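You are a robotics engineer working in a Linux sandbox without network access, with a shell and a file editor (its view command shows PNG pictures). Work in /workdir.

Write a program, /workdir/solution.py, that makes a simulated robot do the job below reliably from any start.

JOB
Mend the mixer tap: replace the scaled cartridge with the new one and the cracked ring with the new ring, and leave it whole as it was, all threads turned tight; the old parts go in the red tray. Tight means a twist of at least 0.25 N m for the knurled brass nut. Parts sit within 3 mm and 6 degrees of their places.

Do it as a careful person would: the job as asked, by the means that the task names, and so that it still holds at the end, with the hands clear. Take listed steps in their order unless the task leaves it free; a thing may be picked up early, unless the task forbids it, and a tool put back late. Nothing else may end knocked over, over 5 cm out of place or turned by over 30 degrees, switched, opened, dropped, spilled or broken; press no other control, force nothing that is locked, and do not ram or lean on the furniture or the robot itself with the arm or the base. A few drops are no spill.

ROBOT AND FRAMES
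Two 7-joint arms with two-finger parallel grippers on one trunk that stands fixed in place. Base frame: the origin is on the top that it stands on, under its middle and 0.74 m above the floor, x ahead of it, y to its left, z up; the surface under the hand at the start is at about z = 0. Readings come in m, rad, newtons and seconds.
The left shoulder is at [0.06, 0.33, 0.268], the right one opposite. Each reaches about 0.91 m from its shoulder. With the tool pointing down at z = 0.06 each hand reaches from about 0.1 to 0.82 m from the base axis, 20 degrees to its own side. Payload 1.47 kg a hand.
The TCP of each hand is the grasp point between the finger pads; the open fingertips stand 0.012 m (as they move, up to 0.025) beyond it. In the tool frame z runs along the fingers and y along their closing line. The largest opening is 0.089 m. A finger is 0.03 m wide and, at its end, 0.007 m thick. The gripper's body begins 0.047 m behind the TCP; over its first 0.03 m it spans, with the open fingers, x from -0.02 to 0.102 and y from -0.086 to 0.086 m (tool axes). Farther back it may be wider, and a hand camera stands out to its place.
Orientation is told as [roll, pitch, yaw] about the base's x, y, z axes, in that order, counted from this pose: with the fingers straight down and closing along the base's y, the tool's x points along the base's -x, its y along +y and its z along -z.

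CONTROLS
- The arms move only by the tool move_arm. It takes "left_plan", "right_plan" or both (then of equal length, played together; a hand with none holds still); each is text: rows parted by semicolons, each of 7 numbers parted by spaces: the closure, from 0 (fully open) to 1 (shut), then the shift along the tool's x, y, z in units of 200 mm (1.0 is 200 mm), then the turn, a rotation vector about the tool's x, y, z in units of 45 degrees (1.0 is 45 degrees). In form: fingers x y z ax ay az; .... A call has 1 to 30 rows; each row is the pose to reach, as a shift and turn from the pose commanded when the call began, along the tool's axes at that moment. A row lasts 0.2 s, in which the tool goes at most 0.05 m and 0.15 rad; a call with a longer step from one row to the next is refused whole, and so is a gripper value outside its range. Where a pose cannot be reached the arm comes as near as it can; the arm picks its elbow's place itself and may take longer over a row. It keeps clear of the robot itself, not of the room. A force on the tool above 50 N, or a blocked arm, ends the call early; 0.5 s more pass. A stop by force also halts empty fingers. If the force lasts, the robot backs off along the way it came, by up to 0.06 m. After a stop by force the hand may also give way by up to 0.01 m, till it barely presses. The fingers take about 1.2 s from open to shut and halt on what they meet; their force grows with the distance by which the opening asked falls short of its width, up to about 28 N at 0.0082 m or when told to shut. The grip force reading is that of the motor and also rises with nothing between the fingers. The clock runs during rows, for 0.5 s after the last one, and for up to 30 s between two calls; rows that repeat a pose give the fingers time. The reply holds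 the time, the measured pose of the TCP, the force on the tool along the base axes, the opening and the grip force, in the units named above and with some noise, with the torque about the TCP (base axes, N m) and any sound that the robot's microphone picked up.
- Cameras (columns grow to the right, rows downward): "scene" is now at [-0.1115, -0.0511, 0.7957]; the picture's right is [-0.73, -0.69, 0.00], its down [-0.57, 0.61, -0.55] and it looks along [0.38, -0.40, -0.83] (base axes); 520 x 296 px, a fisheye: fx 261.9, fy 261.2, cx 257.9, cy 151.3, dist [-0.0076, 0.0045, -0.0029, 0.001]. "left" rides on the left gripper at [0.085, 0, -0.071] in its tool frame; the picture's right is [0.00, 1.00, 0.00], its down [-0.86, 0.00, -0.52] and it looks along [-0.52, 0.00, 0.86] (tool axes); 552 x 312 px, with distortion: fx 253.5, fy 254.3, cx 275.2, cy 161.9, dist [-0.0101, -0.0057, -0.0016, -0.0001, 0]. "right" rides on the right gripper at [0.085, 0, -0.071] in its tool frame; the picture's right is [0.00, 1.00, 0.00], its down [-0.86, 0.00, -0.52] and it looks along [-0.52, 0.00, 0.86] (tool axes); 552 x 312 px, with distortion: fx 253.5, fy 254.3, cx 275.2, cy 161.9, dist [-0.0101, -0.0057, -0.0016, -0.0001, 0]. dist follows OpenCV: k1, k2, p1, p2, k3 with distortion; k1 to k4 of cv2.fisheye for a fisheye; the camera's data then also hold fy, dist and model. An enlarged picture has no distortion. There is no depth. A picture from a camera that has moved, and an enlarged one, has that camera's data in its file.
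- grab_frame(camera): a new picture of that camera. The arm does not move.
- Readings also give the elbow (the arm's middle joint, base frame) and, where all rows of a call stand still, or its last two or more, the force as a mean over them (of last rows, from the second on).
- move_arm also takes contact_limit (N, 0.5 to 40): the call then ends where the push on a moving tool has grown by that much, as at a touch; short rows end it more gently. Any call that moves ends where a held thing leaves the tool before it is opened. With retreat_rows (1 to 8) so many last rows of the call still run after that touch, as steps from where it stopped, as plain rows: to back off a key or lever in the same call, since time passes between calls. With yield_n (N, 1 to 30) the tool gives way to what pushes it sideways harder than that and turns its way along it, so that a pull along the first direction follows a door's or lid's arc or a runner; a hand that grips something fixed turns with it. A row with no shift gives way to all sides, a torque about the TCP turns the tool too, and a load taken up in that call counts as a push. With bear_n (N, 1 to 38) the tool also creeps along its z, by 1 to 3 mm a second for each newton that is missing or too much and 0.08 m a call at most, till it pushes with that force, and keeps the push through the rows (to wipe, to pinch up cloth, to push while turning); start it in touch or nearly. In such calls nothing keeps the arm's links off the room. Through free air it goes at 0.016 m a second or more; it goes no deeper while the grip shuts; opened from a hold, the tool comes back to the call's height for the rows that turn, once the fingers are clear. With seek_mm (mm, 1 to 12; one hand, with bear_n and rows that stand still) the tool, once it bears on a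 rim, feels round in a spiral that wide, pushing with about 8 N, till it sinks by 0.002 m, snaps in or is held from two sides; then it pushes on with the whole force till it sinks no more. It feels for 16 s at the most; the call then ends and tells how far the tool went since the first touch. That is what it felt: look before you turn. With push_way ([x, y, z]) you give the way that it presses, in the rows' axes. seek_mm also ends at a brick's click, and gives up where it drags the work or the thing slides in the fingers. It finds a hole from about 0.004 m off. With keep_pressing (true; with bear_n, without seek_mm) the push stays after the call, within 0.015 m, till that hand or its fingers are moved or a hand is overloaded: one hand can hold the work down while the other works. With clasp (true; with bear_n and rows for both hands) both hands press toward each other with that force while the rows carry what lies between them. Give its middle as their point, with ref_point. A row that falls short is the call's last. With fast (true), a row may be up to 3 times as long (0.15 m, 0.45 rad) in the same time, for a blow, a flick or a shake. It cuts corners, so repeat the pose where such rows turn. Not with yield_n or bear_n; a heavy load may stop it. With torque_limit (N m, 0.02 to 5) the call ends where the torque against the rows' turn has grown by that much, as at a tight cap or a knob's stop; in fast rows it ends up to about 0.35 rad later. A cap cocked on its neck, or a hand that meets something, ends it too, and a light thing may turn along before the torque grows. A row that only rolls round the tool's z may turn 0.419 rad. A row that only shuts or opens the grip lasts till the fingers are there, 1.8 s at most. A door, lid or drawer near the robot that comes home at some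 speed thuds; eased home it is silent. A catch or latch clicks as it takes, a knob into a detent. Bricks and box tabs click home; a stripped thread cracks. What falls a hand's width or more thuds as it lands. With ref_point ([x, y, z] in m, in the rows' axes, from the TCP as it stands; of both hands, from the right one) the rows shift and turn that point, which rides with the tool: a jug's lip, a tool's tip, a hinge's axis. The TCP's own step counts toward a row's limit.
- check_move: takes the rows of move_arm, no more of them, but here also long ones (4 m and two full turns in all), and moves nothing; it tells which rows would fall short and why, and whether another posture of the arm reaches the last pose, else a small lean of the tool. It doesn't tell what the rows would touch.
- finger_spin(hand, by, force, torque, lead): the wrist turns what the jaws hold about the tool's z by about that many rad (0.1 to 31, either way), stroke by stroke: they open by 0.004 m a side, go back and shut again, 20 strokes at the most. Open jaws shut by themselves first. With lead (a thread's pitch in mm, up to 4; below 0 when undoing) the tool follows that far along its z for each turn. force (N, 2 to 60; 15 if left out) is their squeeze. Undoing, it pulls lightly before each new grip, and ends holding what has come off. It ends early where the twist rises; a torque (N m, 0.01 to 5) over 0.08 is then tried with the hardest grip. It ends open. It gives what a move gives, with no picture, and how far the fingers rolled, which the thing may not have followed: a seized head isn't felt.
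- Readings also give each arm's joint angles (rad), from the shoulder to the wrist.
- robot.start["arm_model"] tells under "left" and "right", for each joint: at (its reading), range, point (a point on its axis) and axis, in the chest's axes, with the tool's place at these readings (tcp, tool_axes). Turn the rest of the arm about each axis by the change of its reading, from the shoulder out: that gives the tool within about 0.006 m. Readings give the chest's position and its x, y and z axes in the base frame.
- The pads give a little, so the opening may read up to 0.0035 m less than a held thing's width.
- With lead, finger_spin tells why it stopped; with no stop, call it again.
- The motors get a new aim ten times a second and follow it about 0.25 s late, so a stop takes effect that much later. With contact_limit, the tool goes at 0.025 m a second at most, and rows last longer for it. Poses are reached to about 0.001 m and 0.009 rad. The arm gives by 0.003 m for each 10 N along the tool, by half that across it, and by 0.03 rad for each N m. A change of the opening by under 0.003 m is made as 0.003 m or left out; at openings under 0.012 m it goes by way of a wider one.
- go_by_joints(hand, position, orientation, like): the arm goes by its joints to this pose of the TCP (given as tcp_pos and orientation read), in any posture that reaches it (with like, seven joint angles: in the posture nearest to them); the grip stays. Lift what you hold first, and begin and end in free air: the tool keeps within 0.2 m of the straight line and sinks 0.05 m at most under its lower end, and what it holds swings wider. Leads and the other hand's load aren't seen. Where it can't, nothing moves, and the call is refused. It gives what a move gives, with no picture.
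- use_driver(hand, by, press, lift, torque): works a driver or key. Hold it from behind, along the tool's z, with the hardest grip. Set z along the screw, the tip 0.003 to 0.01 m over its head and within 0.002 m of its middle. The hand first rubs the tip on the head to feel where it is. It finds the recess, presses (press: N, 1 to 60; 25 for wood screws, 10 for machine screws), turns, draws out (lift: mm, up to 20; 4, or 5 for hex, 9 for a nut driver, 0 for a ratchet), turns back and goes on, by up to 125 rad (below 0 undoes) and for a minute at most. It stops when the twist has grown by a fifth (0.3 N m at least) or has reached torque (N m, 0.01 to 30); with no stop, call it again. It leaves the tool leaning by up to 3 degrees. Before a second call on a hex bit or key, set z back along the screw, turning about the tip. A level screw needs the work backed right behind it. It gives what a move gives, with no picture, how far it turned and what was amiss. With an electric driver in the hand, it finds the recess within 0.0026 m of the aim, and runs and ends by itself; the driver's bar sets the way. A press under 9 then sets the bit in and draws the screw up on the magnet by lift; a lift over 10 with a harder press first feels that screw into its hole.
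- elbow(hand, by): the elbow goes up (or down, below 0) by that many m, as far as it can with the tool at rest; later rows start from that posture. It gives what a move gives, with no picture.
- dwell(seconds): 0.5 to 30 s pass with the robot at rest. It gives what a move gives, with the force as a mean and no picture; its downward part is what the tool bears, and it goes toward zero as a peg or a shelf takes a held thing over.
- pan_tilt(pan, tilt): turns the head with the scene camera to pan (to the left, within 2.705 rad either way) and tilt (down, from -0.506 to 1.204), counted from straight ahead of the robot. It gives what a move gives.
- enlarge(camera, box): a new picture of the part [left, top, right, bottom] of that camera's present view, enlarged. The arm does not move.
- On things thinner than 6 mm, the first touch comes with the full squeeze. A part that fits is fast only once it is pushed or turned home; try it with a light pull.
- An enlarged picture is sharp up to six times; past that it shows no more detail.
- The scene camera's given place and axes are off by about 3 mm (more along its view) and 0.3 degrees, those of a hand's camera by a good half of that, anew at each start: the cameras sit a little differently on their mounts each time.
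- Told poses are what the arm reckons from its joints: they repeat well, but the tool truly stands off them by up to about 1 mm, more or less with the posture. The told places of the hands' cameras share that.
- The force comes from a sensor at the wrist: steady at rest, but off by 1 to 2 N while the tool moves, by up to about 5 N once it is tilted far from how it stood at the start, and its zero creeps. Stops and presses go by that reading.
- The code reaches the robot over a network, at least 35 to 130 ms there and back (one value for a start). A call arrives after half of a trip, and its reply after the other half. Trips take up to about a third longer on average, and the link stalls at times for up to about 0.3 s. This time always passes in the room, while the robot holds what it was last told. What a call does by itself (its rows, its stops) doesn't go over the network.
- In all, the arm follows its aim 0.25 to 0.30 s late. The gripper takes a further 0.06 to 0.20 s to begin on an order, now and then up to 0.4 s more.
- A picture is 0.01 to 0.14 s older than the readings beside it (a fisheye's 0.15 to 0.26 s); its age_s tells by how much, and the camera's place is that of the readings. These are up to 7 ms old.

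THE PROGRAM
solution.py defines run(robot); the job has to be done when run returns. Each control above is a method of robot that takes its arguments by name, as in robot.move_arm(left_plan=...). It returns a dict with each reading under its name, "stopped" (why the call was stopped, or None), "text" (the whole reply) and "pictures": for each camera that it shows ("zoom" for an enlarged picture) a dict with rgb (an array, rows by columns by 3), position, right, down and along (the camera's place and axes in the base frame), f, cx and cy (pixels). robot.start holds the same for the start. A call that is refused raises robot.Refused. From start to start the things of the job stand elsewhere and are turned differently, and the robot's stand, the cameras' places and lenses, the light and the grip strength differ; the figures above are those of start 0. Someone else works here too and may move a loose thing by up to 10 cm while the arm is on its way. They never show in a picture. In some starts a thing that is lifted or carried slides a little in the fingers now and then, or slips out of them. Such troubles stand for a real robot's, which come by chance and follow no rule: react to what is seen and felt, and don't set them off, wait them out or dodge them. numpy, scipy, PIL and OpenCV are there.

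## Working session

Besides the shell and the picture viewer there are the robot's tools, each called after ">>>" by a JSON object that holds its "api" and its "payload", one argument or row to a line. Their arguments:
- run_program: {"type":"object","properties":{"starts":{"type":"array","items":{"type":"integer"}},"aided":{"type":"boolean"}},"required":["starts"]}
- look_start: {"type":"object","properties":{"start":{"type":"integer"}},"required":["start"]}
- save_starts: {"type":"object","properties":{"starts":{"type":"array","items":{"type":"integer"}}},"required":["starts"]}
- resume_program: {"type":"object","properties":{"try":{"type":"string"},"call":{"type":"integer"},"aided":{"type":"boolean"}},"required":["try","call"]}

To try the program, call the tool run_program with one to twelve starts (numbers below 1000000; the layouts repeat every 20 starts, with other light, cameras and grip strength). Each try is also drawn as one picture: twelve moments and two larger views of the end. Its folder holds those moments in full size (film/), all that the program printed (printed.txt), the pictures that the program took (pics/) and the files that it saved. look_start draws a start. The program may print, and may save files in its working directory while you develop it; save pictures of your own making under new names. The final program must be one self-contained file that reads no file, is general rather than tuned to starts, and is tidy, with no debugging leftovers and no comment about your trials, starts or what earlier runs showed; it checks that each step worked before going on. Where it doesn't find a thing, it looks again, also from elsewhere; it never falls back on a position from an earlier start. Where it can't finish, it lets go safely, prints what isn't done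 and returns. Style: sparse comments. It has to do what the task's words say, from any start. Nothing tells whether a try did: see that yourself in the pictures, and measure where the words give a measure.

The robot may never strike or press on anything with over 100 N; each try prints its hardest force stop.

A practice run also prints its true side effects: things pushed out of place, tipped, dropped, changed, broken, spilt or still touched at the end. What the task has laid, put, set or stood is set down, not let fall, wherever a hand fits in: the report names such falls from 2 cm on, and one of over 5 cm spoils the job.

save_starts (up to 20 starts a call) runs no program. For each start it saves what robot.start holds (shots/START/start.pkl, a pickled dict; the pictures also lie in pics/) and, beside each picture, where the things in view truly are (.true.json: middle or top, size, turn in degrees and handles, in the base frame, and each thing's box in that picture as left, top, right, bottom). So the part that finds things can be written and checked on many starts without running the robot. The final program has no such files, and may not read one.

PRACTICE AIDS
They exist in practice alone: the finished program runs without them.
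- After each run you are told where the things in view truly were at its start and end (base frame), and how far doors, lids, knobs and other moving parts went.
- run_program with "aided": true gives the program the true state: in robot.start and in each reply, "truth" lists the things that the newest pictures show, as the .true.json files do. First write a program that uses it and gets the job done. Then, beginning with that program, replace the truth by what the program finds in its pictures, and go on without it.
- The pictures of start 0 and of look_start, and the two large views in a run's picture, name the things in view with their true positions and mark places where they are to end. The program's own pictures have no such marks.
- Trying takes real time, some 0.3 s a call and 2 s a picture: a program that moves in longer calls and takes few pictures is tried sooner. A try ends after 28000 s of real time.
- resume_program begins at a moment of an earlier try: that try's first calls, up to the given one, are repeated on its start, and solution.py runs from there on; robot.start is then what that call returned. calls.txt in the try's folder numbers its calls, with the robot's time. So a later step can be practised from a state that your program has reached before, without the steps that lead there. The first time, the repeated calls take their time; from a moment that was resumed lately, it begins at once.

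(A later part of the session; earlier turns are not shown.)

```bash
cd /workdir && cat dev/p1.py dev/p2.py
```

```text
"""Mends the mixer tap: strips it, swaps the cartridge and the ring, and builds it up again."""
from contextlib import suppress
from dataclasses import dataclass
from itertools import product
from typing import Callable

import cv2
import numpy as np
from scipy import ndimage as ndi
from scipy.optimize import least_squares
from scipy.spatial.transform import Rotation

PI = np.pi
DOWN = np.diag([-1.0, 1.0, -1.0])
FULL_GAP = 0.0889
DOTS = 0.024


class Trouble(Exception):
    """The job cannot go on."""


class Miss(Trouble):
    """A step did not work, and may be tried again."""


class Slipped(Miss):
    """The held part has left the fingers."""


# ---------------------------------------------------------------- geometry

def unit(angle):
    return np.array([np.cos(angle), np.sin(angle)])


def bearing(v):
    return np.arctan2(v[1], v[0])


def wrap(angle):
    return (angle + PI) % (2 * PI) - PI


def about_z(angle):
    return Rotation.from_euler("z", angle).as_matrix()


def turned(xy, angle):
    return about_z(angle)[:2, :2] @ xy


def whole(angle, sides):
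    """The angle rounded to whole steps of a shape with so many sides."""
    return round(angle * sides / (2 * PI)) * 2 * PI / sides


def pointing_down(yaw, pitch=0.0):
    return Rotation.from_euler("yz", [pitch, yaw]).as_matrix() @ DOWN


def yaw_of(R):
    return np.arctan2(-R[0, 1], R[1, 1])


def grid(*axes):
    return np.stack(np.meshgrid(*axes, indexing="ij"), -1)


def steps(half, step):
    n = np.ceil(half / step - 1e-9)
    return np.arange(-n, n + 1) * step


# ---------------------------------------------------------------- pictures

class View:
    """A picture of a hand camera; `fix` corrects the camera's shift and turn on its mount."""

    def __init__(self, picture, fix=np.zeros(6)):
        self.picture = picture
        axes = np.array([picture["right"], picture["down"], picture["along"]], float).T
        self.place = np.array(picture["position"], float) + axes @ fix[:3]
        self.axes = axes @ Rotation.from_rotvec(fix[3:]).as_matrix()
        self.f = np.array([picture["f"], picture.get("fy", picture["f"])])
        self.middle = np.array([picture["cx"], picture["cy"]])
        self.dist = np.array(picture.get("dist", np.zeros(5)), float)
        self._edges = None

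    def distort(self, q):
        k1, k2, p1, p2, k3 = self.dist
        if not self.dist.any():
            return q
        x, y = q[..., 0], q[..., 1]
        r = np.minimum(x * x + y * y, 2.5)
        gain = 1 + r * (k1 + r * (k2 + r * k3))
        return np.stack([x * gain + 2 * p1 * x * y + p2 * (r + 2 * x * x),
                         y * gain + 2 * p2 * x * y + p1 * (r + 2 * y * y)], -1)

    def pixel(self, points):
        q = (np.asarray(points) - self.place) @ self.axes
        return self.distort(q[..., :2] / np.maximum(q[..., 2:], 1e-3)) * self.f + self.middle

    def point(self, pixel, z):
        """Where the pixel's ray meets the level z."""
        seen = (np.asarray(pixel, float) - self.middle) / self.f
        q = seen.copy()
        for _ in range(4):
            q += seen - self.distort(q)
        ray = self.axes @ [*q, 1]
        return (self.place + ray * (z - self.place[2]) / ray[2])[:2]

    def sample(self, image, points):
        uv = self.pixel(points).astype(np.float32)
        inside = ((uv > 0) & (uv < np.array(image.shape[1::-1]) - 1)).all(-1)
        return cv2.remap(image, uv[..., 0], uv[..., 1], cv2.INTER_LINEAR), inside

    def level(self, image, xy, z):
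        return self.sample(image, np.dstack([xy, np.full(xy.shape[:2], z)]))

    def log_rgb(self, blur):
        return cv2.GaussianBlur(np.log(self.picture["rgb"].astype(np.float32) + 20), (0, 0), blur)

    def fingers(self):
        """The pixels that the open fingers may cover."""
        rows, columns = self.picture["rgb"].shape[:2]
        q = (grid(np.arange(rows), np.arange(columns))[..., ::-1] - self.middle) / self.f
        x, y = np.abs(q[..., 0]), q[..., 1]
        return (y > 0.14) & (x > 0.33) & (x < 0.42 + y)

    def edges(self):
        """Thin edges as vectors of twice the gradient's angle, about 1 long where clear."""
        if self._edges is None:
            image = self.log_rgb(1.1)
            gx, gy = cv2.Sobel(image, -1, 1, 0), cv2.Sobel(image, -1, 0, 1)
            xx, yy, xy = (gx * gx).sum(2), (gy * gy).sum(2), (gx * gy).sum(2)
            power = xx + yy
            ridge = (power / (cv2.dilate(power, np.ones((3, 3))) + 1e-9)) ** 1.5
            weight = ridge / (power + 6 * np.median(power) + 1e-4)
            self._edges = np.dstack([xx - yy, 2 * xy]) * weight[..., None]
        return self._edges


# Outlines are rows of a point (m) and a tangent, drawn in mm from the middle of a part's foot
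# for a camera at `eye` in the part's frame.

def arc(r, z, middle=0.0, half=180, centre=(0, 0), squash=1.0):
    t = middle + np.radians(np.linspace(-half, half, max(5, int(half * r / 25))))
    points = np.c_[centre[0] + r * np.cos(t), centre[1] + squash * r * np.sin(t), 0 * t + z]
    return np.c_[points / 1000, -np.sin(t), squash * np.cos(t), 0 * t]


def line(a, b):
    way = np.subtract(b, a)
    points = np.linspace(a, b, max(4, int(np.linalg.norm(way) / 0.8)))
    return np.c_[points / 1000, np.tile(way / np.linalg.norm(way), (len(points), 1))]


def flanks(r, z0, z1, eye):
    spread = np.arccos(min(1.0, r / np.hypot(*eye[:2])))
    feet = [r * unit(bearing(eye) + side * spread) for side in (-1, 1)]
    return np.vstack([line([*foot, z0], [*foot, z1]) for foot in feet])


def block(x0, x1, y0, y1, z0, z1, eye):
    corners = np.array([[x0, y0], [x1, y0], [x1, y1], [x0, y1]])
    lines = []
    for a, b in zip(corners, np.roll(corners, -1, 0)):
        lines.append(line([*a, z1], [*b, z1]))
        outward = unit(bearing(b - a) - PI / 2)
        if outward @ unit(bearing(eye[:2] - a)) > 0.25:
            lines += [line([*a, z0], [*b, z0]), line([*a, z0], [*a, z1]), line([*b, z0], [*b, z1])]
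    return np.vstack(lines)


def lever_outline(eye):
    dots = [arc(5.65, 24, centre=(0, y), squash=0.485) for y in (-3.25, 3.25)]
    return np.vstack(2 * dots + [arc(19, 0, bearing(eye), 60), flanks(19, 2, 18, eye)])


def cover_outline(eye):
    return np.vstack([arc(9, 36), arc(9, 36), arc(27, 0, bearing(eye), 55), flanks(27, 2, 22, eye)])


def nut_outline(eye):
    near = bearing(eye)
    return np.vstack([arc(11, 26), arc(11, 26), arc(22.75, 25.6, near + PI, 110),
                      arc(23, 0.5, near, 55)])


def ring_outline(eye):
    near = bearing(eye)
    return np.vstack([arc(17, 8), arc(11.45, 8), arc(10.5, 7.05), arc(17, 0, near, 55)])


def neck_outline(eye):
    near = bearing(eye)
    return np.vstack([arc(9, 44, near, 70), arc(10, 43, near, 130), arc(10, 34, near, 80),
                      arc(14.4, 34, near, 130)])


def barrel_outline(eye):
    return np.vstack([neck_outline(eye), flanks(15, 3, 32, eye), arc(15, 1.5, bearing(eye), 60)])


def shoulder_outline(eye):
    return np.vstack([arc(15, 33), arc(10, 43)])


def keys_outline(eye):
    lug = block(-3, 3, -18.3, -15, 23, 28.7, eye)
    return np.vstack([block(-4.5, 4.5, -4.5, 4.5, 44, 65.8, eye), lug, lug])


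def stem_outline(eye):
    return np.vstack([neck_outline(eye), keys_outline(eye)])


def cartridge_outline(eye):
    return np.vstack([barrel_outline(eye), keys_outline(eye)])


def collar_outline(eye):
    near = bearing(eye)
    cheeks = [line([x, -14.9, 0], [x, -18.4, 0]) for x in (-4.1, 4.1)]
    return np.vstack(3 * cheeks + [arc(16.65, 0, PI / 2, 165), arc(18, 0, PI / 2, 165)])


def plate_outline(eye):
    return block(-45, 125, -60, 60, 0, 16, eye)


def lathe(profile, eye):
    """Edges and flanks of a turned shape, given as (r, z) from its foot round to its top."""
    (r, z), (dr, dz) = profile[:-1].T, np.diff(profile, axis=0).T
    seen = np.arccos(np.clip((r * dz + dr * (eye[2] - z)) / (dz * np.hypot(*eye[:2]) + 1e-9), -1, 1))
    halves = np.degrees(np.maximum(np.r_[0, seen], np.r_[seen, PI]))
    rows = [arc(*corner, bearing(eye), half) for corner, half in zip(profile, halves) if corner[0] and half]
    for a, b, half in zip(profile, profile[1:], seen):
        ways = [unit(bearing(eye) + side * half) for side in (-1, 1) if 0 < half < PI]
        rows += [line([*a[0] * way, a[1]], [*b[0] * way, b[1]]) for way in ways]
    return np.vstack(rows)


def resting(profile, tilt, handle=False):
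    """The outline of a turned shape whose top has tipped toward -x, from the floor under its middle."""
    profile, R = np.array(profile, float), Rotation.from_euler("y", -tilt).as_matrix()
    r, half = profile.max(0) * [1, 0.5]
    shift = [0, 0, r * abs(np.sin(tilt)) + half * abs(np.cos(tilt))] - half * R[:, 2]
    corners = np.array([[18, -8, 24], [89, -8, 28], [89, 8, 28], [18, 8, 24]]) - [0, 0, 6 * tilt / PI]
    bar = [line(a, b) for a, b in zip(corners, corners[1:]) if handle]

    def outline(eye):
        rows = np.vstack([lathe(profile, (eye - shift) @ R), *bar])
        return np.c_[rows[:, :3] @ R.T + shift / 1000, rows[:, 3:] @ R.T]
    return outline


def support(view, field, outline, yaw, places):
    """How well edges bear out the outline at each of the places, from 0 to about 0.7."""
    R = about_z(yaw)
    points, middle = outline[:, :3] @ R.T, places.mean(0)
    way = view.pixel(points + middle + 1e-4 * outline[:, 3:] @ R.T) - view.pixel(points + middle)
    along = unit(2 * bearing(way.T)).T
    scores = []
    for some in np.array_split(places, 1 + len(places) // 2000):
        found, inside = view.sample(field, some[:, None] + points)
        scores.append(-((found * along).sum(-1) * inside).mean(1))
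    return np.concatenate(scores)


@dataclass(eq=False)
class Pose:
    place: np.ndarray
    yaw: float = 0.0
    score: float = 0.0
    tilt: float = 0.0

    @property
    def xy(self):
        return self.place[:2]


def fit(view, draw, guess, span, turn=0.0, step=0.0006):
    """The best pose of an outline within `span` and `turn` of the guess, coarse to fine."""
    place, yaw, span = np.array(guess.place, float), guess.yaw, np.array(span, float)
    pixels = view.f[0] / np.linalg.norm(place - view.place)
    lever = max(0.012, 0.6 * np.abs(draw(1000 * (view.place - place))[:, :2]).max())
    while True:
        blur = max(0.7, 0.5 * step * pixels)
        field = cv2.GaussianBlur(view.edges(), (0, 0), blur) * (1.25 * blur)
        places = place + grid(*[steps(half, step) for half in span]).reshape(-1, 3)
        yaws, every = yaw + steps(turn, step / lever), max(1, int(step / 0.0008))
        scores = np.array([support(view, field, draw(1000 * (view.place - place) @ about_z(y))[::every], y, places)
                           for y in yaws])
        i, j = np.unravel_index(scores.argmax(), scores.shape)
        place, yaw = places[j], yaws[i]
        if step < 1e-4:
            return Pose(place, yaw, scores[i, j], guess.tilt)
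        span, turn = np.minimum(span, 2.2 * step), min(turn, 1.5 * step / lever)
        step /= 2.6


def peaks(scores, places, count, apart):
    """The numbers of the best places that lie at least `apart` from each other."""
    scores, places, found = scores.ravel().copy(), places.reshape(scores.size, -1), []
    for _ in range(count):
        k = scores.argmax()
        found.append(k)
        scores[np.linalg.norm(places - places[k], axis=1) < apart] = -np.inf
    return found


def all_round(view, field, outline, yaw, places):
    """The support of the weaker two of an outline's four sides: a single straight edge gets none."""
    points, way = outline[:, :3], outline[:, 3:]
    sight = (places.mean(0) - view.place) @ about_z(yaw)
    normal = np.cross(way, sight)
    normal *= np.sign((normal * (points - points.mean(0))).sum(1))[:, None]
    side = np.round(bearing(normal.T) / (PI / 2)) % 4
    scores = [support(view, field, outline[side == k], yaw, places) for k in np.unique(side)]
    return np.sort(scores, 0)[:2].mean(0)


def scan(view, profile, tilt, places):
    """The likeliest poses of a turned shape among the places, in a whole picture."""
    field = cv2.GaussianBlur(view.edges(), (0, 0), 0.9)
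    draw, yaws = resting(profile, tilt), np.linspace(0, 2 * PI, 1 + int(31 * np.sin(tilt)), endpoint=False)
    tiles = np.unique(places[:, :2] // 0.08, axis=0, return_inverse=True)[1].ravel()
    scores = np.zeros((len(yaws), len(places)))
    for tile in (tiles == k for k in range(tiles.max() + 1)):
        eye = 1000 * (view.place - places[tile].mean(0))
        scores[:, tile] = [all_round(view, field, draw(eye @ about_z(yaw))[::3], yaw, places[tile]) for yaw in yaws]
    return [Pose(places[k], yaws[scores[:, k].argmax()], scores[:, k].max(), tilt)
            for k in peaks(scores.max(0), places, 3, 0.025)]


def judge(view, profile, guess, reach, handle):
    """A guess of scan, refined and scored in a close-up."""
    turn = PI if handle else 0.25 * bool(guess.tilt % PI)
    pose = fit(view, resting(profile, guess.tilt, handle), guess, (reach, reach, 0), turn, step=0.0015)
    outline = resting(profile, pose.tilt)(1000 * (view.place - pose.place) @ about_z(pose.yaw))
    field = 1.5 * cv2.GaussianBlur(view.edges(), (0, 0), 1.2)
    pose.score = all_round(view, field, outline, pose.yaw, pose.place[None])[0]
    return pose


def tints(view, blur):
    """Log colour of a whole picture with the table's cast taken out."""
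    image = view.log_rgb(blur)
    image -= image.mean(2, keepdims=True)
    return image - np.median(image[:len(image) * 6 // 10].reshape(-1, 3), 0)


def dot_hints(view, z, count):
    """Places at the level z where a red spot lies beside a blue one."""
    r, g, b = np.moveaxis(tints(view, 0.7), 2, 0)
    red, blue = [c - ndi.median_filter(c, 15)
                 for c in (r - (g + b) / 2, b - (r + g) / 2)]
    near = np.ones((7, 7), np.uint8)
    score = cv2.GaussianBlur(np.minimum(cv2.dilate(red, near), cv2.dilate(blue, near)), (0, 0), 1.5)
    pixels = grid(*map(np.arange, score.shape))[..., ::-1].reshape(-1, 2)
    return [view.point(pixels[k], z) for k in peaks(score, pixels, count, 15) if score.flat[k] > 0.1]


def find_dots(view, guess, reach):
    """The lever's pose from the red and the blue dot on its top, or None."""
    cell, z = 0.0002, guess.place[2] + DOTS
    xy = guess.xy + grid(steps(reach, cell), steps(reach, cell))
    image, inside = view.level(view.picture["rgb"].astype(np.float32), xy, z)
    if inside.mean() < 0.1:
        return None
    image = cv2.GaussianBlur(image, (0, 0), 1)
    image /= np.median(image[inside] / (image[inside].mean(1, keepdims=True) + 1), 0) + 1e-3
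    r, g, b = np.moveaxis(image, 2, 0)
    spots = []
    for strength in (r - np.maximum(g, b), b - np.maximum(r, g)):
        strength = strength * inside
        nearby = ndi.maximum_filter(ndi.uniform_filter(strength, 11), 31)
        labels, count = ndi.label(ndi.binary_fill_holes(strength > np.maximum(0.45 * nearby, 12)))
        areas = np.bincount(labels.ravel()) * cell ** 2
        spots.append([xy[labels == k] for k in range(1, count + 1) if 32e-6 < areas[k] < 62e-6])
    for red in spots[0]:
        for blue in spots[1]:
            across = red.mean(0) - blue.mean(0)
            spread, axes = np.linalg.eigh(np.cov(red.T) + np.cov(blue.T))
            along = axes[:, 1] @ unit(bearing(across) - PI / 2)
            if 0.0054 < np.linalg.norm(across) < 0.0076 and abs(along) > 0.97 and spread[1] > 2.5 * spread[0]:
                middle = (red.mean(0) + blue.mean(0)) / 2
                return Pose(np.r_[middle, guess.place[2]], bearing(axes[:, 1] * along), 1.0)
    return None


def lug_yaw(view, foot):
    """The new cartridge's yaw from the blue that stands out beyond its barrel, or None."""
    yaws = np.radians(np.arange(0, 360, 2))
    ways, eye = unit(yaws - PI / 2).T, view.place - foot
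    shares = (eye[2] - np.linspace(0, 0.034, 9)) / (eye[2] - 0.027)
    rays = eye[:2] + np.multiply.outer(shares, 0.0173 * ways - eye[:2])
    beyond = np.linalg.norm(rays, axis=-1).min(0) > 0.016
    image = view.log_rgb(1.5)
    blue = view.level(image[..., 2] - image[..., 0], foot[:2] + 0.0173 * ways[None], foot[2] + 0.027)[0][0]
    lug = beyond & (blue > np.median(blue[beyond]) + 0.25)
    middle = unit(yaws[lug]).sum(1)
    return bearing(middle) if 6 <= lug.sum() <= 20 and np.linalg.norm(middle) > 0.9 * lug.sum() else None


# ---------------------------------------------------------------- the table

CELL = 0.004
CELLS = grid(np.arange(-0.1, 0.72, CELL), np.arange(-0.96, 0.72, CELL))
TRAY = np.array([0.08, 0.06])
TRAY_FLOOR = 0.004
PLATE = 0.016


def local(pose, xy):
    return (xy - pose.xy) @ about_z(pose.yaw)[:2, :2]


def outside(pose, xy, half, shift=(0, 0)):
    """How far points lie outside a rectangle that rides on the pose; below 0 within it."""
    return (np.abs(local(pose, xy) - shift) - half).max(-1)


def from_above(views, feature, z):
    """Each cell's least value among the views that show it; NaN where none does."""
    least = np.full(CELLS.shape[:2], np.nan, np.float32)
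    for view in views:
        image = feature(view).astype(np.float32)
        fingers = ndi.binary_dilation(view.fingers(), iterations=6)
        image[fingers] = np.nan
        values, inside = view.level(image, CELLS, z)
        least = np.fmin(least, np.where(inside, values, np.nan))
    return least


def redness(view):
    r, g, b = np.moveaxis(tints(view, 1), 2, 0)
    return np.clip((r - np.maximum(g, b) - 0.15) / 0.2, 0, 1)


def warmth(view):
    r, g, b = np.moveaxis(tints(view, 1.5), 2, 0)
    return np.clip(((r + g) / 2 - b) / 0.1, -0.6, 1.3) * (np.abs(r - g) < 0.15)


def busyness(view):
    image = view.log_rgb(1)
    slope = np.sqrt((cv2.Sobel(image, -1, 1, 0) ** 2 + cv2.Sobel(image, -1, 0, 1) ** 2).mean(2)) / 8
    sharp = (slope > max(0.022, 3.5 * np.median(slope))).astype(np.uint8)
    return cv2.morphologyEx(sharp, cv2.MORPH_CLOSE, cv2.getStructuringElement(cv2.MORPH_ELLIPSE, (13, 13)))


def best_contrast(values, inner, outer, yaws, allowed=True):
    """The pose at which the seen values under `inner` exceed those under `outer` the most."""
    seen = np.isfinite(values).astype(np.float32)
    values = np.nan_to_num(values)
    offsets = grid(steps(0.25, CELL), steps(0.25, CELL))
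    best = Pose(np.zeros(3), 0.0, -np.inf)
    for yaw in yaws:
        means, enough = [], allowed
        for region in (inner, outer):
            kernel = region(local(Pose(np.zeros(3), yaw), offsets)).astype(np.float32)
            kernel /= kernel.sum()
            total, share = [cv2.filter2D(a, -1, kernel, borderType=cv2.BORDER_CONSTANT)
                            for a in (values, seen)]
            means.append(total / (0.9 * share + 0.1))
            enough = enough & (share > 0.45)
        scores = np.where(enough, means[0] - means[1], -np.inf)
        k = np.unravel_index(scores.argmax(), scores.shape)
        if scores[k] > best.score:
            best = Pose(np.r_[CELLS[k], 0], yaw, scores[k])
    return best


def find_tray(values, least):
    def band(a, b):
        return lambda q: np.abs((np.abs(q) - TRAY).max(-1) - (a + b) / 2) < (b - a) / 2
    tray = best_contrast(values, band(-0.022, 0), band(0, 0.016), np.radians(np.arange(0, 180, 4)))
    return tray if tray.score > least else None


def find_leaflet(values):
    """The middle of the leaflet's front edge, with yaw pointing to its back."""
    def strip(a, b):
        return lambda q: (q[..., 0] > a) & (q[..., 0] < b) & (np.abs(q[..., 1]) < 0.21)

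    def around(q):
        beside = (np.abs(q[..., 0] - 0.01) < 0.03) & (np.abs(np.abs(q[..., 1]) - 0.235) < 0.025)
        return strip(-0.025, 0)(q) | beside

    edge = best_contrast(values, strip(0, 0.08), around, np.radians(np.arange(-30, 31, 2)),
                         CELLS[..., 0] < 0.64)
    return edge if edge.score > 0.6 else None


class Table:
    """What stands on the table, as far as the hand has to keep clear of it."""

    def __init__(self, views, tap):
        self.tap = tap
        red, warm = from_above(views, redness, 0.02), from_above(views, warmth, 0.006)
        busy = from_above(views, busyness, 0)
        self.red_tray, self.parts_tray = find_tray(red, 0.6), find_tray(warm, 0.35)
        self.taken = np.isnan(busy) | (busy > 0.5)
        printed = np.where(ndi.binary_dilation(red > 0.3, iterations=5), 0 * busy, warm + busy)
        if self.parts_tray:
            printed[outside(self.parts_tray, CELLS, TRAY) < 0.01] = 0
        self.leaflet = find_leaflet(printed)

    def floor(self, xy):
        level = PLATE * (outside(self.tap, xy, (0.085, 0.06), (0.04, 0)) < 0)
        for tray in filter(None, (self.red_tray, self.parts_tray)):
            level = np.maximum(level, TRAY_FLOOR * (outside(tray, xy, TRAY) < 0))
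        return level

    def before_leaflet(self, xy):
        return -local(self.leaflet, xy)[..., 0] if self.leaflet else 1 + 0 * xy[..., 0]

    def heights(self, parts, column):
        height = self.floor(CELLS)

        def raise_to(cells, z):
            np.maximum(height, np.where(cells, z, 0), out=height)

        for post, r in (((0.06, 0.33), 0.08), ((0.06, -0.33), 0.08), ((-0.05, 0), 0.1)):
            raise_to(np.linalg.norm(CELLS - post, axis=-1) < r, 0.5)
        for tray, rim in ((self.red_tray, 0.025), (self.parts_tray, 0.011)):
            if tray:
                raise_to(np.abs(outside(tray, CELLS, TRAY) + 0.002) < 0.005, rim)
        if self.leaflet:
            raise_to(outside(self.leaflet, CELLS, (0.11, 0.23), (0.1, 0)) < 0,
                     np.minimum(0.27, 0.02 - 2 * self.before_leaflet(CELLS)))
        raise_to(outside(self.tap, CELLS, (0.09, 0.014), (0.085, 0)) < 0, 0.085)
        raise_to(np.linalg.norm(CELLS - self.tap.xy, axis=-1) < 0.029, column)
        for part in parts:
            for a, r in part.footprint:
                middle = part.pose.xy + a * unit(part.pose.yaw)
                raise_to(np.linalg.norm(CELLS - middle, axis=-1) < r, part.pose.place[2] + part.height)
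        return height


def hand_discs(z, gap, pitch=0.0):
    """The hand from above as discs: ahead, to the left, radius, and how low they reach."""
    discs = [(-0.07, 0, 0.04, 0.04), (0, 0, 0.075, 0.1)]
    for side in (-1, 1):
        discs += [(a, side * (gap / 2 + 0.005), 0.007, -0.022) for a in (-0.01, 0, 0.01)]
        discs += [(0, side * (gap / 2 + 0.014), 0.018, 0), (0, side * 0.05, 0.04, 0.03)]
    if pitch:
        discs += [(0, 0, 0.07, 0.2), (0, 0, 0.08, 0.3)]
    c, s = np.cos(pitch), np.sin(pitch)
    return [(c * ahead + s * back, left, r, z + c * back - s * ahead - r * abs(s)) for ahead, left, r, back in discs]


def room(height, discs, xy, yaws):
    """The least distance between the discs and anything as high as they, by yaw and place."""
    least = np.full((len(yaws), len(xy)), 0.06)
    for z in {disc[3] for disc in discs}:
        free = ndi.distance_transform_edt(height < max(z - 0.002, 0.006)) * CELL
        for ahead, left, r, _ in (disc for disc in discs if disc[3] == z):
            for k, yaw in enumerate(yaws):
                cell = (xy + ahead * unit(yaw) + left * unit(yaw + PI / 2) - CELLS[0, 0]) / CELL
                least[k] = np.minimum(least[k], ndi.map_coordinates(free, cell.T, order=1, mode="nearest") - r)
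    return least
```

```bash
cd /workdir && cat dev/spy.py dev/dropper.py dev/t5.py dev/t4.py dev/drift.py dev/lg /tmp/L.sh; ls; ls runs 2>/dev/null | tail
```

```text
import pickle, time, traceback, sys
class Spy:
    def __init__(s, robot):
        s._r=robot;s.start=robot.start;s.Refused=robot.Refused;s.T={};s.data=[];s.n=0;s.last=robot.start;s.job=None
        s.f=open('log.txt','w');s.note(robot.start,'start',{})
    def log(s,*a): print(*a,file=s.f,flush=True)
    def where(s):
        f=sys._getframe();o=[]
        while f:
            if isinstance(f.f_locals.get('self'),Job) and f.f_code.co_name not in('work','persist'):
                p=f.f_locals.get('part');o.append(f.f_code.co_name+(':'+p.name.replace(' ','_') if isinstance(p,Part) and not any(':' in x for x in o) else ''))
            f=f.f_back
        return '/'.join(o[::-1])
    def note(s,r,call,kw):
        w=s.where()
        if 't' in r and call!='start':
            s.last=r
            h=kw.get('hand') or ('left' if 'left_plan' in kw else 'right')
            ex=[l[:150] for l in r['text'].split('\n') if not l.startswith(('left_','right_','t:','chest','head')) and 'joints allow' not in l]
            o={k:v for k,v in kw.items() if not k.endswith('plan') and k!='hand'}
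            s.log(s.n,r['t'],w,h[0],call if call!='move_arm' else '',o or '',r[h+'_tcp_pos'],r[h+'_orientation'],'F',r[h+'_contact_force'],'M',r[h+'_moment'],'g',r[h+'_finger_gap'],round(r[h+'_finger_force']),*ex)
        for t in r.get('truth',[]):
            n=t['name']
            if n in s.T and 'centre' in t and n!='red towel':
                if np.linalg.norm(np.array(t['centre'])-s.T[n]['centre'])>.0015 or abs(t['yaw']-s.T[n]['yaw'])>1 or t['tilt']!=s.T[n]['tilt']: s.log('      TRUTH',n,t['centre'],t['yaw'],t['tilt'],t['foot_top_z'])
                else: continue
            s.T[n]=t
        for k,p in r.get('pictures',{}).items():
            q=dict(p);q['rgb']=cv2.imencode('.png',p['rgb'])[1]
            if call!='start': s.log(s.n,'pic',len(s.data),w,k)
            s.data.append(dict(tag=w,cam=k,pic=q,n=s.n,truth={**s.T,**{t['name']:t for t in r.get('truth',[])}},fix=s.job.arm.fix if s.job and s.job.arm else np.zeros(6),hand=kw.get('camera'),read={a:b for a,b in s.last.items() if a not in('pictures','truth','text','arm_model')}))
    def __getattr__(s,name):
        def f(**kw):
            r=getattr(s._r,name)(**kw);s.n+=1;s.note(r,name,kw);return r
        return f
def fmt(p): return 'None' if not isinstance(p,Pose) else '(%.1f %.1f %.1f y%.1f s%.2f%s)'%(*(p.place*1e3),np.degrees(wrap(p.yaw)),p.score,' t%d'%np.degrees(p.tilt) if p.tilt else '')
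def run(robot):
    S=Spy(robot);t0=time.time();job=S.job=Job(S);g=globals()
    def logged(name):
        f=g[name]
        def h(view,*a,**k):
            r=f(view,*a,**k)
            guess=[x for x in a if isinstance(x,Pose)][0]
            if name=='judge':
                for d in S.data[-2:]:
                    if d['pic']['position'] is view.picture['position']: d['judge']=(a[0],r.place,r.yaw,r.tilt,r.score,a[3])
            if getattr(a[0],'__name__','')!='outline': S.log('      ',name,getattr(a[0],'__name__',''),fmt(guess),'->',fmt(r))
            for d in S.data[-3:]:
                if d['pic']['position'] is view.picture['position'] and r and name!='judge' and hasattr(a[0],'__name__') and a[0].__name__!='outline': d.setdefault('fits',[]).append((getattr(a[0],'__name__','lever_outline'),r.place,r.yaw,r.score))
            return r
        g[name]=h
    logged('fit');logged('find_dots');logged('judge')
    def ini(self,*a):
        Exception.__init__(self,*a);S.log('      RAISE',type(self).__name__,*a,S.where());getattr(Trouble,'quiet',0) or print(S.n,type(self).__name__,*a)
    Trouble.__init__=ini
    if 'tweak' in g: tweak(job,S)
    try: job.work();print('finished')
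    except Trouble: job.give_up();print('gave up')
    except Exception: print(traceback.format_exc()[-360:]);S.log(traceback.format_exc())
    finally:
        pickle.dump(S.data,open('data.pkl','wb'));print('real',int(time.time()-t0),'sim',S.last['t'],'calls',S.n)
        for a in job.arms: S.log('fix',a.hand,np.round(a.fix*1e3,1))

NAMES={'lever':'chrome lever','cover':'chrome cover','nut':'knurled brass nut'}
class Dropper:
    """opens the fingers after a given number of carrying rows and reports it like a slip"""
    def __init__(s,job,S):
        s.job=job;s.S=S;s.left=None;s.r=S._r;S._r=s;s.start=s.r.start;s.Refused=s.r.Refused
    def __getattr__(s,n): return getattr(s.r,n)
    def move_arm(s,**kw):
        job=s.job;key=[k for k in kw if k.endswith('plan')][0];w=s.S.where()
        if s.left is None or not job.held or not job.arm.load or len(kw)>1 or 'pull_off' in w or 'rescue' in w: return s.r.move_arm(**kw)
        rows=kw[key].split(';')
        if len(rows)<=s.left: s.left-=len(rows);return s.r.move_arm(**kw)
        k=s.left;s.left=None
        rows=rows[:k+2]
        c='%.4f '%max(0,1-(job.held.width+0.012)/FULL_GAP)
        rows=[r if i<k-1 else c+r.split(' ',1)[1] for i,r in enumerate(rows)]
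        s.r.move_arm(**{key:';'.join(rows)})
        r=dict(s.r.move_arm(**{key:c+'0 0 0 0 0 0;'+c+'0 0 0 0 0 0'}));r['stopped']='the held thing left the tool';s.S.log('      TESTDROP',job.held.name,k)
        s.S.T.pop(NAMES.get(job.held.name,job.held.name),None)
        return r
def seed_of(S): return int(S.start['pictures']['left']['rgb'].astype(np.int64).sum())
def watch(job,S):
    def truth(part):
        t=S.T.get(NAMES.get(part.name,part.name))
        return t and 'rel%s y%d t%d z%d'%(np.round(local(job.tap,np.array(t['centre'][:2]))*1e3).astype(int),t['yaw'],t['tilt'],1e3*t['foot_top_z'][0])
    search=job.search
    def s2(part):
        n=S.n;first='find_spare' in S.where()
        try: p=search(part)
        except Trouble: print('  lost',part.name,truth(part));raise
        line='  found %s in %d: rel%s y%d t%d s%.2f | true %s'%(part.name,S.n-n,np.round(local(job.tap,p.xy)*1e3).astype(int),np.degrees(wrap(p.yaw)),np.degrees(p.tilt),p.score,truth(part))
        S.log('     ',S.n,line)
        if not first or S.n-n>16: print(S.n,line)
        return p
    job.search=s2
    rescue=job.rescue
    def r2(part,pose):
        n=S.n;ways=job.holds(part,pose)[:3]
        try: rescue(part,pose)
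        finally: print('    rescue',n,S.n,' '.join('%.1f/%.1f%s'%(wrap(y),p,'T'*int(t)) for _,y,p,t in ways))
    job.rescue=r2
def tweak(job,S):
    D=Dropper(job,S);rng=np.random.default_rng(seed_of(S));watch(job,S)
    chosen=set(rng.choice(10,3,replace=False));pick=job.pick;seen=[]
    def p2(part,*then):
        D.left=None;pick(part,*then)
        k=12-len(job.steps)-2
        if k in chosen: chosen.discard(k);D.left=int(rng.integers(0,14))
    job.pick=p2
def tweak(job,S):
    def work():
        job.survey();arm=job.arm=job.arms[0];job.withdraw(job.arms[1])
        print(S.start['arm_model']['left']['range'] if 'range' in S.start['arm_model']['left'] else str(S.start['arm_model']['left'])[:900])
        xy=np.array([0.33,0.42])
        for rel in (PI/2,PI,-PI/2+0.3):
            yaw=arm.azimuth(xy)+rel
            job.travel(xy,0.2,yaw,0.045)
            for p in (-50,-40,-30,-20,0,30,50,65,75,85) if rel==PI/2 else (-30,70,85):
                try:
                    arm.go([*xy,0.11],yaw=yaw,pitch=np.radians(p))
                    hit=arm.touch_down(0.005,4)
                    print(round(rel,1),p,hit,arm.tcp[2],arm.reading('joint angles'),arm.reading('elbow')[2],arm.reply['t'])
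                    arm.go_to_height(0.11)
                except Miss as e: print(rel,p,e,arm.reply['text'][-300:])
            arm.go([*xy,0.2],yaw=yaw)
    job.work=work
import sys,re,glob,ast
import numpy as np
for r in sorted(glob.glob('/workdir/runs/%s_*'%sys.argv[1])):
    L=open(r+'/log.txt').read().split('\n');out=[];last='';tw=[];seeks=0;snd=[]
    for l in L:
        if l[:1].isdigit() and ' pic ' not in l:
            last=l.split()[0]+' '+l.split()[2].replace('fit_on','').replace('put_aside','pa')+(' seek' if 'seek_mm' in l else ' bear' if 'bear_n' in l else ' spin' if 'finger_spin' in l else '')
            seeks+='seek_mm' in l
            if 'screw_on' in l and 'finger_spin' not in l: tw.append(re.search(r'M \[.*?, .*?, (.*?)\]',l).group(1))
            if 'heard' in l: snd.append(l.split()[2].split(':')[1].split('/')[0][:5]+('!' if 'feel_for' in l else '')+':'+l.split('heard:')[1].split()[0])
        if 'TRUTH mixer' in l: out.append(last+' '+''.join(l.split()[4:8]))
    print(r[-7:],'seeks',seeks,'tw',' '.join(tw),'|',' '.join(snd));print('     ',' | '.join(out))
#!/bin/bash
# lg run from to
awk -v a=$2 -v b=$3 '/^[0-9]/{n=$1} n>=a && n<=b' /workdir/runs/$1/log.txt | sed 's/fit_on[:\/]//; s/\[[-.0-9]*, [-.0-9]*, \([-.0-9]*\)\] F/y\1 F/; s/offer\///; s/bring\///; s/, /,/g; s/knurled brass //; s/chrome //; s/stopped in row \([0-9]*\) ([a-z]* hand): the force on the tool changed.*/CONTACT\1/; s/\b0\.\([0-9]\)/.\1/g; s/   */ /g; s/_outline//; s/contact_limit/cl/' | grep -v "^[0-9]* pic" | cut -c1-${4:-190}
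L () 
{ 
    awk -v a=$2 -v b=$3 '/^[0-9]/{n=$1} n>=a && n<=b' runs/$1/log.txt | grep -v "^[0-9]* pic" | grep -v judge | sed "$F"'; s/, /,/g; s/\b0\.\([0-9]\)/.\1/g; s/ M \[[^]]*\]//; s/stopped in row \([0-9]*\) ([a-z]* hand): the force on the tool changed.*/CONTACT\1/; s/{.contact_limit.*}/cl/; s/   */ /g' | cut -c1-150
}
F='s/discard[:a-z_]*\/pick[:a-z_]*\///; s/put_aside[:a-z_]*\/pick[:a-z_]*\///; s/locate\///; s/:[a-z_]*//'
dev
pics
runs
shots
solution.py
start0
survey.py
024_start26
024_start27
024_start28
024_start29
025_start24
025_start25
025_start26
025_start27
025_start29
025_start30
```

```bash
cd /workdir && dev/lg 025_start25 95 175 210
```

```text
 fit nut (243.2 66.9 98.0 y-73.8 s0.40) -> (242.9 66.3 98.0 y-73.8 s0.27)
96 130.0 put_aside/pick:nut/unscrew l [.2437,.0666,.1261] y1.332 F [.1,-.1,.1] M [.01,.01,.01] g .068 0
97 133.4 put_aside/pick:nut/unscrew l [.2437,.0666,.1264] y-.363 F [.0,-.1,-.2] M [.0,.0,.0] g .068 0
98 135.4 put_aside/pick:nut/unscrew l [.2435,.0661,.1265] y-.363 F [-1.6,-3.0,.0] M [.03,-.05,.06] g .0456 27
99 140.0 put_aside/pick:nut/unscrew l {'torque_limit': .5} [.2423,.0672,.1268] y2.266 F [-5.2,1.9,1.4] M [-.03,.12,.01] g .0456 27
 TRUTH nut [.243,.067,.111] 77.0 0 [.098,.124]
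100 144.4 put_aside/pick:nut/unscrew l {'torque_limit': .5} [.2428,.0657,.1278] y-1.646 F [.6,-3.1,-2.5] M [.11,.49,-.04] g .0456 27
 TRUTH nut [.243,.067,.112] -148.0 0 [.099,.125]
101 145.6 put_aside/pick:nut/unscrew l [.2426,.0662,.1278] y-1.647 F [-5.0,-.6,-3.3] M [.09,-.29,-.04] g .0456 28
102 147.2 put_aside/pick:nut/unscrew l [.2425,.0662,.1278] y-1.646 F [.0,-.1,.0] M [.0,.01,.0] g .068 0
103 151.8 put_aside/pick:nut/unscrew l [.2439,.067,.1295] y2.002 F [.0,.0,.0] M [.0,.0,.0] g .068 0
104 156.2 put_aside/pick:nut/unscrew l [.244,.0662,.1281] y-.363 F [.0,-.2,.0] M [.02,.01,.0] g .068 0
105 157.2 put_aside/pick:nut/unscrew l [.244,.0661,.1282] y-.361 F [.0,-.2,-.1] M [.02,.0,.0] g .068 0
106 159.2 put_aside/pick:nut/unscrew l [.2436,.0664,.128] y-.362 F [-.7,1.3,2.8] M [.33,.02,.0] g .0456 28
107 163.8 put_aside/pick:nut/unscrew l {'torque_limit': .5} [.242,.0676,.129] y2.272 F [-5.3,2.9,2.6] M [.04,.19,-.05] g .0456 28
 TRUTH nut [.243,.067,.113] 4.0 0 [.1,.126]
108 168.3 put_aside/pick:nut/unscrew l {'torque_limit': .5} [.2425,.066,.1292] y-1.639 F [-5.8,-.2,2.0] M [.01,-.49,-.04] g .0456 28
 TRUTH nut [.243,.067,.114] 140.0 0 [.101,.127]
109 169.5 put_aside/pick:nut/unscrew l [.2428,.0671,.1296] y-1.639 F [3.9,-3.8,-9.2] M [-.14,.53,.04] g .0452 28
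 TRUTH mixer tap body [.26,.009,.054] -74.0 0 [.0,.107]
 TRUTH scaled cartridge [.241,.068,.111] -74.0 0 [.078,.144]
110 171.8 put_aside/pick:nut/unscrew l [.2429,.0673,.1295] y-1.641 F [.0,-.1,-.1] M [.0,.0,.0] g .068 0
111 176.4 put_aside/pick:nut/unscrew l [.2438,.0669,.1312] y2.0 F [.0,.1,-.2] M [-.03,.01,.0] g .068 0
112 180.8 put_aside/pick:nut/unscrew l [.2435,.067,.1303] y-.365 F [.1,.0,-.2] M [-.01,.02,.0] g .068 0
113 183.0 put_aside/pick:nut/unscrew l [.2438,.0677,.1304] y-.362 F [1.6,2.8,.6] M [-.02,.04,-.02] g .0461 27
114 187.6 put_aside/pick:nut/unscrew l {'torque_limit': .5} [.2425,.0689,.1311] y2.271 F [-3.9,4.7,3.6] M [.04,.23,-.05] g .0461 27
 TRUTH nut [.243,.068,.115] -69.0 0 [.102,.128]
115 192.0 put_aside/pick:nut/unscrew l {'torque_limit': .5} [.2429,.0674,.1318] y-1.646 F [-3.3,2.7,4.1] M [-.03,.15,.03] g .0461 28
 TRUTH nut [.243,.068,.115] 66.0 0 [.102,.128]
116 193.2 put_aside/pick:nut/unscrew l [.2429,.0674,.1319] y-1.648 F [-4.3,1.7,-2.3] M [-.02,-.29,-.03] g .0461 27
117 194.0 put_aside/pick/pull_off:nut l [.2429,.0674,.1319] y-1.648 F [-1.6,-1.1,-10.4] M [-.03,.04,.04] g .0461 28
118 194.8 put_aside/pick/pull_off:nut l [.2429,.0674,.132] y-1.648 F [-.4,-2.9,-17.1] M [-.04,-.05,.0] g .0461 28
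119 195.6 put_aside/pick/pull_off:nut l [.2428,.068,.1322] y-1.648 F [1.0,-3.1,-21.1] M [-.08,-.07,-.02] g .0461 27
 TRUTH cracked ring [.243,.069,.116] -74.0 0 [.112,.12]
120 196.4 put_aside/pick/pull_off:nut l [.2419,.0682,.135] y-1.644 F [-1.4,-.2,-21.3] M [-.09,-.05,-.04] g .0456 28
 TRUTH nut [.242,.069,.115] 68.0 0 [.102,.128]
121 197.2 put_aside/pick/pull_off:nut l [.2424,.0687,.1366] y-1.639 F [-1.2,.3,-21.0] M [-.04,-.01,-.05] g .0456 28
122 198.0 put_aside/pick/pull_off:nut l [.2429,.0689,.1384] y-1.639 F [-.9,.6,-20.8] M [-.02,.03,-.05] g .0456 27
 TRUTH nut [.243,.07,.116] 69.0 0 [.103,.129]
123 198.8 put_aside/pick/pull_off:nut l [.2434,.0682,.1473] y-1.639 F [.6,-1.1,-22.3] M [-.09,-.01,-.01] g .0452 26
 TRUTH mixer tap body [.26,.011,.054] -74.0 1 [-.001,.109]
 TRUTH nut [.243,.069,.117] 75.0 1 [.104,.13]
 TRUTH scaled cartridge [.242,.069,.112] -74.0 1 [.079,.146]
 TRUTH cracked ring [.243,.069,.117] -74.0 1 [.113,.122]
124 200.8 put_aside/pick/pull_off:nut l [.2438,.0678,.1454] y-1.639 F [-8.7,10.8,12.9] M [.26,.22,.0] g .0452 26
 TRUTH mixer tap body [.261,.01,.054] -74.0 0 [.0,.107]
 TRUTH nut [.244,.07,.115] 75.0 0 [.102,.128]
 TRUTH scaled cartridge [.242,.069,.111] -74.0 0 [.078,.144]
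 TRUTH cracked ring [.244,.07,.116] -74.0 0 [.112,.12]
125 203.1 put_aside/pick/pull_off:nut/let_go l [.2435,.0682,.1461] y-1.637 F [.1,.0,-.1] M [-.01,.02,.0] g .0677 0
 RAISE Miss the nut does not come off put_aside/pick/pull_off:nut
126 204.4 put_aside/pick:nut/sight_tap/travel l [.2433,.0671,.1946] y-1.646 F [.0,-.2,-.5] M [.03,.01,.0] g .0677 0
127 206.2 put_aside/pick:nut/sight_tap/travel l [.2431,.0669,.197] y-2.339 F [.0,-.1,.1] M [.0,-.01,.0] g .0887 0
128 207.4 put_aside/pick:nut/sight_tap/travel l [.243,.0669,.1824] y-2.335 F [.2,-.2,-.1] M [.03,.03,.0] g .0887 0
 fit nut (243.2 66.9 98.0 y-73.8 s0.00) -> (241.2 67.4 98.0 y-73.8 s0.28)
130 208.8 put_aside/pick/reach_round:nut/travel l [.2413,.0674,.1576] y-2.335 F [.1,-.1,-.1] M [.0,.01,.0] g .0677 0
131 211.4 put_aside/pick/reach_round:nut l {'cl': 6} [.2411,.0672,.1254] y-2.335 F [.0,.2,.0] M [-.05,.0,.0] g .0677 0
 fit nut (241.2 67.4 98.0 y-73.8 s0.28) -> (239.7 66.8 98.0 y-73.8 s0.14)
133 212.3 put_aside/pick:nut/unscrew l [.2411,.0671,.1256] y-2.335 F [-.1,.1,-.2] M [-.02,-.02,.0] g .0677 0
134 216.9 put_aside/pick:nut/unscrew l [.241,.0672,.1253] y1.255 F [.0,-.1,-.1] M [.01,.0,.01] g .0677 0
135 220.1 put_aside/pick:nut/unscrew l [.2415,.0673,.1257] y-.368 F [.1,-.3,-.2] M [.03,.01,.01] g .0677 0
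136 222.1 put_aside/pick:nut/unscrew l [.2429,.0703,.1259] y-.361 F [4.0,6.8,2.0] M [.25,-.08,.01] g .0456 27
137 226.7 put_aside/pick:nut/unscrew l {'torque_limit': .5} [.2435,.0692,.1267] y2.266 F [6.3,5.9,.7] M [.04,-.04,-.05] g .0456 27
 TRUTH nut [.243,.07,.116] -134.0 0 [.103,.129]
138 231.1 put_aside/pick:nut/unscrew l {'torque_limit': .5} [.2421,.0696,.1272] y-1.65 F [-.4,5.7,2.3] M [.11,-.06,.0] g .0456 27
 TRUTH mixer tap body [.259,.01,.054] -73.0 0 [.0,.107]
 TRUTH nut [.242,.069,.117] 2.0 0 [.104,.13]
 TRUTH scaled cartridge [.24,.069,.111] -73.0 0 [.078,.144]
 TRUTH cracked ring [.242,.07,.116] -73.0 0 [.112,.12]
139 232.3 put_aside/pick:nut/unscrew l [.2419,.0698,.1288] y-1.65 F [.8,4.0,-1.6] M [.09,-.03,.0] g .0456 27
140 233.1 put_aside/pick/pull_off:nut l [.2414,.0673,.1321] y-1.651 F [-.1,-.1,-1.1] M [.01,-.01,.0] g .0456 27
 TRUTH nut [.241,.067,.122] 2.0 0 [.109,.135]
141 234.2 put_aside/park/set_down:nut/travel l [.2418,.068,.1996] y-1.651 F [.1,-.2,-1.3] M [.02,.0,.0] g .0456 27
 TRUTH nut [.242,.067,.189] 2.0 0 [.176,.202]
 TESTDROP nut 6
142 238.2 put_aside/park/set_down:nut/travel l [.317,-.0489,.2003] y-2.644 F [.0,-.1,-.2] M [.01,.01,.0] g .058 0
 TRUTH leaflet [.578,-.103,.133] -87.0 0 [.0,.265]
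 RAISE Slipped it slipped out of the fingers put_aside/park/set_down:nut/travel
143 239.2 l [.317,-.0489,.2003] y-2.644 F [.1,-.2,-.3] M [.02,.02,.0] g .066 0
144 242.0 put_aside/pick/locate/search/look_out:nut/travel l [.3173,-.0488,.2] y2.164 F [-.1,-.2,-.2] M [.01,-.02,.0] g .0887 0
145 243.2 put_aside/pick/locate/search/look_out:nut/travel l [.3166,-.0486,.2347] y2.166 F [.1,-.2,-.2] M [.02,.02,.0] g .0887 0
 judge (397.0 17.1 .0 y0.0 s0.21) -> (396.4 16.0 .0 y0.0 s0.14)
 judge (307.0 -18.9 16.0 y0.0 s0.10) -> (309.0 -25.0 16.0 y0.0 s0.03)
 judge (151.0 -24.9 .0 y0.0 s0.10) -> (144.7 -26.3 .0 y0.0 s0.06)
 judge (397.0 17.1 .0 y0.0 s0.18 t180) -> (396.7 18.9 .0 y0.0 s0.12 t180)
 judge (389.0 -8.9 .0 y0.0 s0.13 t180) -> (389.8 -11.4 .0 y0.0 s0.13 t180)
 judge (151.0 -24.9 .0 y0.0 s0.11 t180) -> (154.2 -30.1 .0 y0.0 s0.01 t180)
153 246.4 put_aside/pick/locate/search/look_out:nut/travel l [.3166,-.0486,.2346] y2.166 F [.1,-.3,-.2] M [.03,.01,.0] g .0887 0
 judge (397.0 13.1 .0 y90.0 s0.31 t90) -> (396.3 14.4 .0 y83.8 s0.60 t90)
 judge (309.0 -30.9 16.0 y112.5 s0.09 t90) -> (312.4 -36.3 16.0 y106.3 s-.03 t90)
 judge (261.0 -64.9 .0 y56.3 s0.09 t90) -> (252.5 -61.0 .0 y76.8 s-.01 t90)
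158 267.4 put_aside/pick/locate/search/look_out/confirm:nut/travel l [.3965,.0149,.2341] y-2.491 F [.1,.0,.0] M [-.01,.02,.01] g .0887 0
159 269.4 put_aside/pick/locate/search/look_out/confirm:nut/travel l [.3968,.014,.1998] y-2.496 F [.1,-.3,-.3] M [.03,.02,.01] g .0887 0
 judge (396.3 14.4 .0 y83.8 s0.60 t90) -> (396.2 14.2 .0 y84.3 s0.18 t90)
161 272.9 put_aside/pick/locate/search/look_out:nut/travel l [.3169,-.0493,.1999] y2.164 F [.3,-.2,-.2] M [.02,.05,.01] g .0887 0
162 274.2 put_aside/pick/locate/search/look_out:nut/travel l [.3174,-.0488,.2355] y2.168 F [.0,.0,-.3] M [-.01,.0,.0] g .0887 0
 judge (399.0 17.1 .0 y55.4 s0.24 t22) -> (392.1 18.8 .0 y62.5 s0.21 t22)
 judge (161.0 -26.9 .0 y138.5 s0.14 t22) -> (157.6 -26.6 .0 y131.0 s0.10 t22)
 judge (223.0 -42.9 .0 y166.2 s0.13 t22) -> (228.7 -40.7 .0 y151.0 s0.17 t22)
 judge (397.0 15.1 .0 y83.1 s0.27 t157) -> (396.4 15.8 .0 y81.6 s0.22 t157)
 judge (151.0 -24.9 .0 y-55.4 s0.15 t157) -> (141.8 -26.6 .0 y-66.3 s0.04 t157)
 judge (203.0 121.1 .0 y110.8 s0.13 t157) -> (200.8 127.8 .0 y110.6 s0.17 t157)
170 293.7 put_aside/pick/locate/search/look_out/confirm:nut/travel l [.397,.0155,.2355] y-2.492 F [.0,-.2,-.3] M [.01,.01,.0] g .0887 0
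171 294.9 put_aside/pick/locate/search/look_out/confirm:nut/travel l [.3964,.0162,.1994] y-2.492 F [.2,-.1,.0] M [-.01,.03,.0] g .0887 0
 judge (396.4 15.8 .0 y81.6 s0.22 t157) -> (397.3 14.0 .0 y62.6 s0.09 t157)
 judge (392.1 18.8 .0 y62.5 s0.21 t22) -> (395.2 20.3 .0 y91.7 s0.08 t22)
174 300.3 put_aside/pick/locate/search/look_out:nut/travel l [.3302,-.0383,.2006] y1.127 F [-.1,-.2,-.2] M [.03,.0,.01] g .0887 0
175 301.7 put_aside/pick/locate/search/look_out:nut/travel l [.3173,-.0494,.2001] y0.597 F [-.1,.2,-.2] M [-.03,.0,.0] g .0887 0
```

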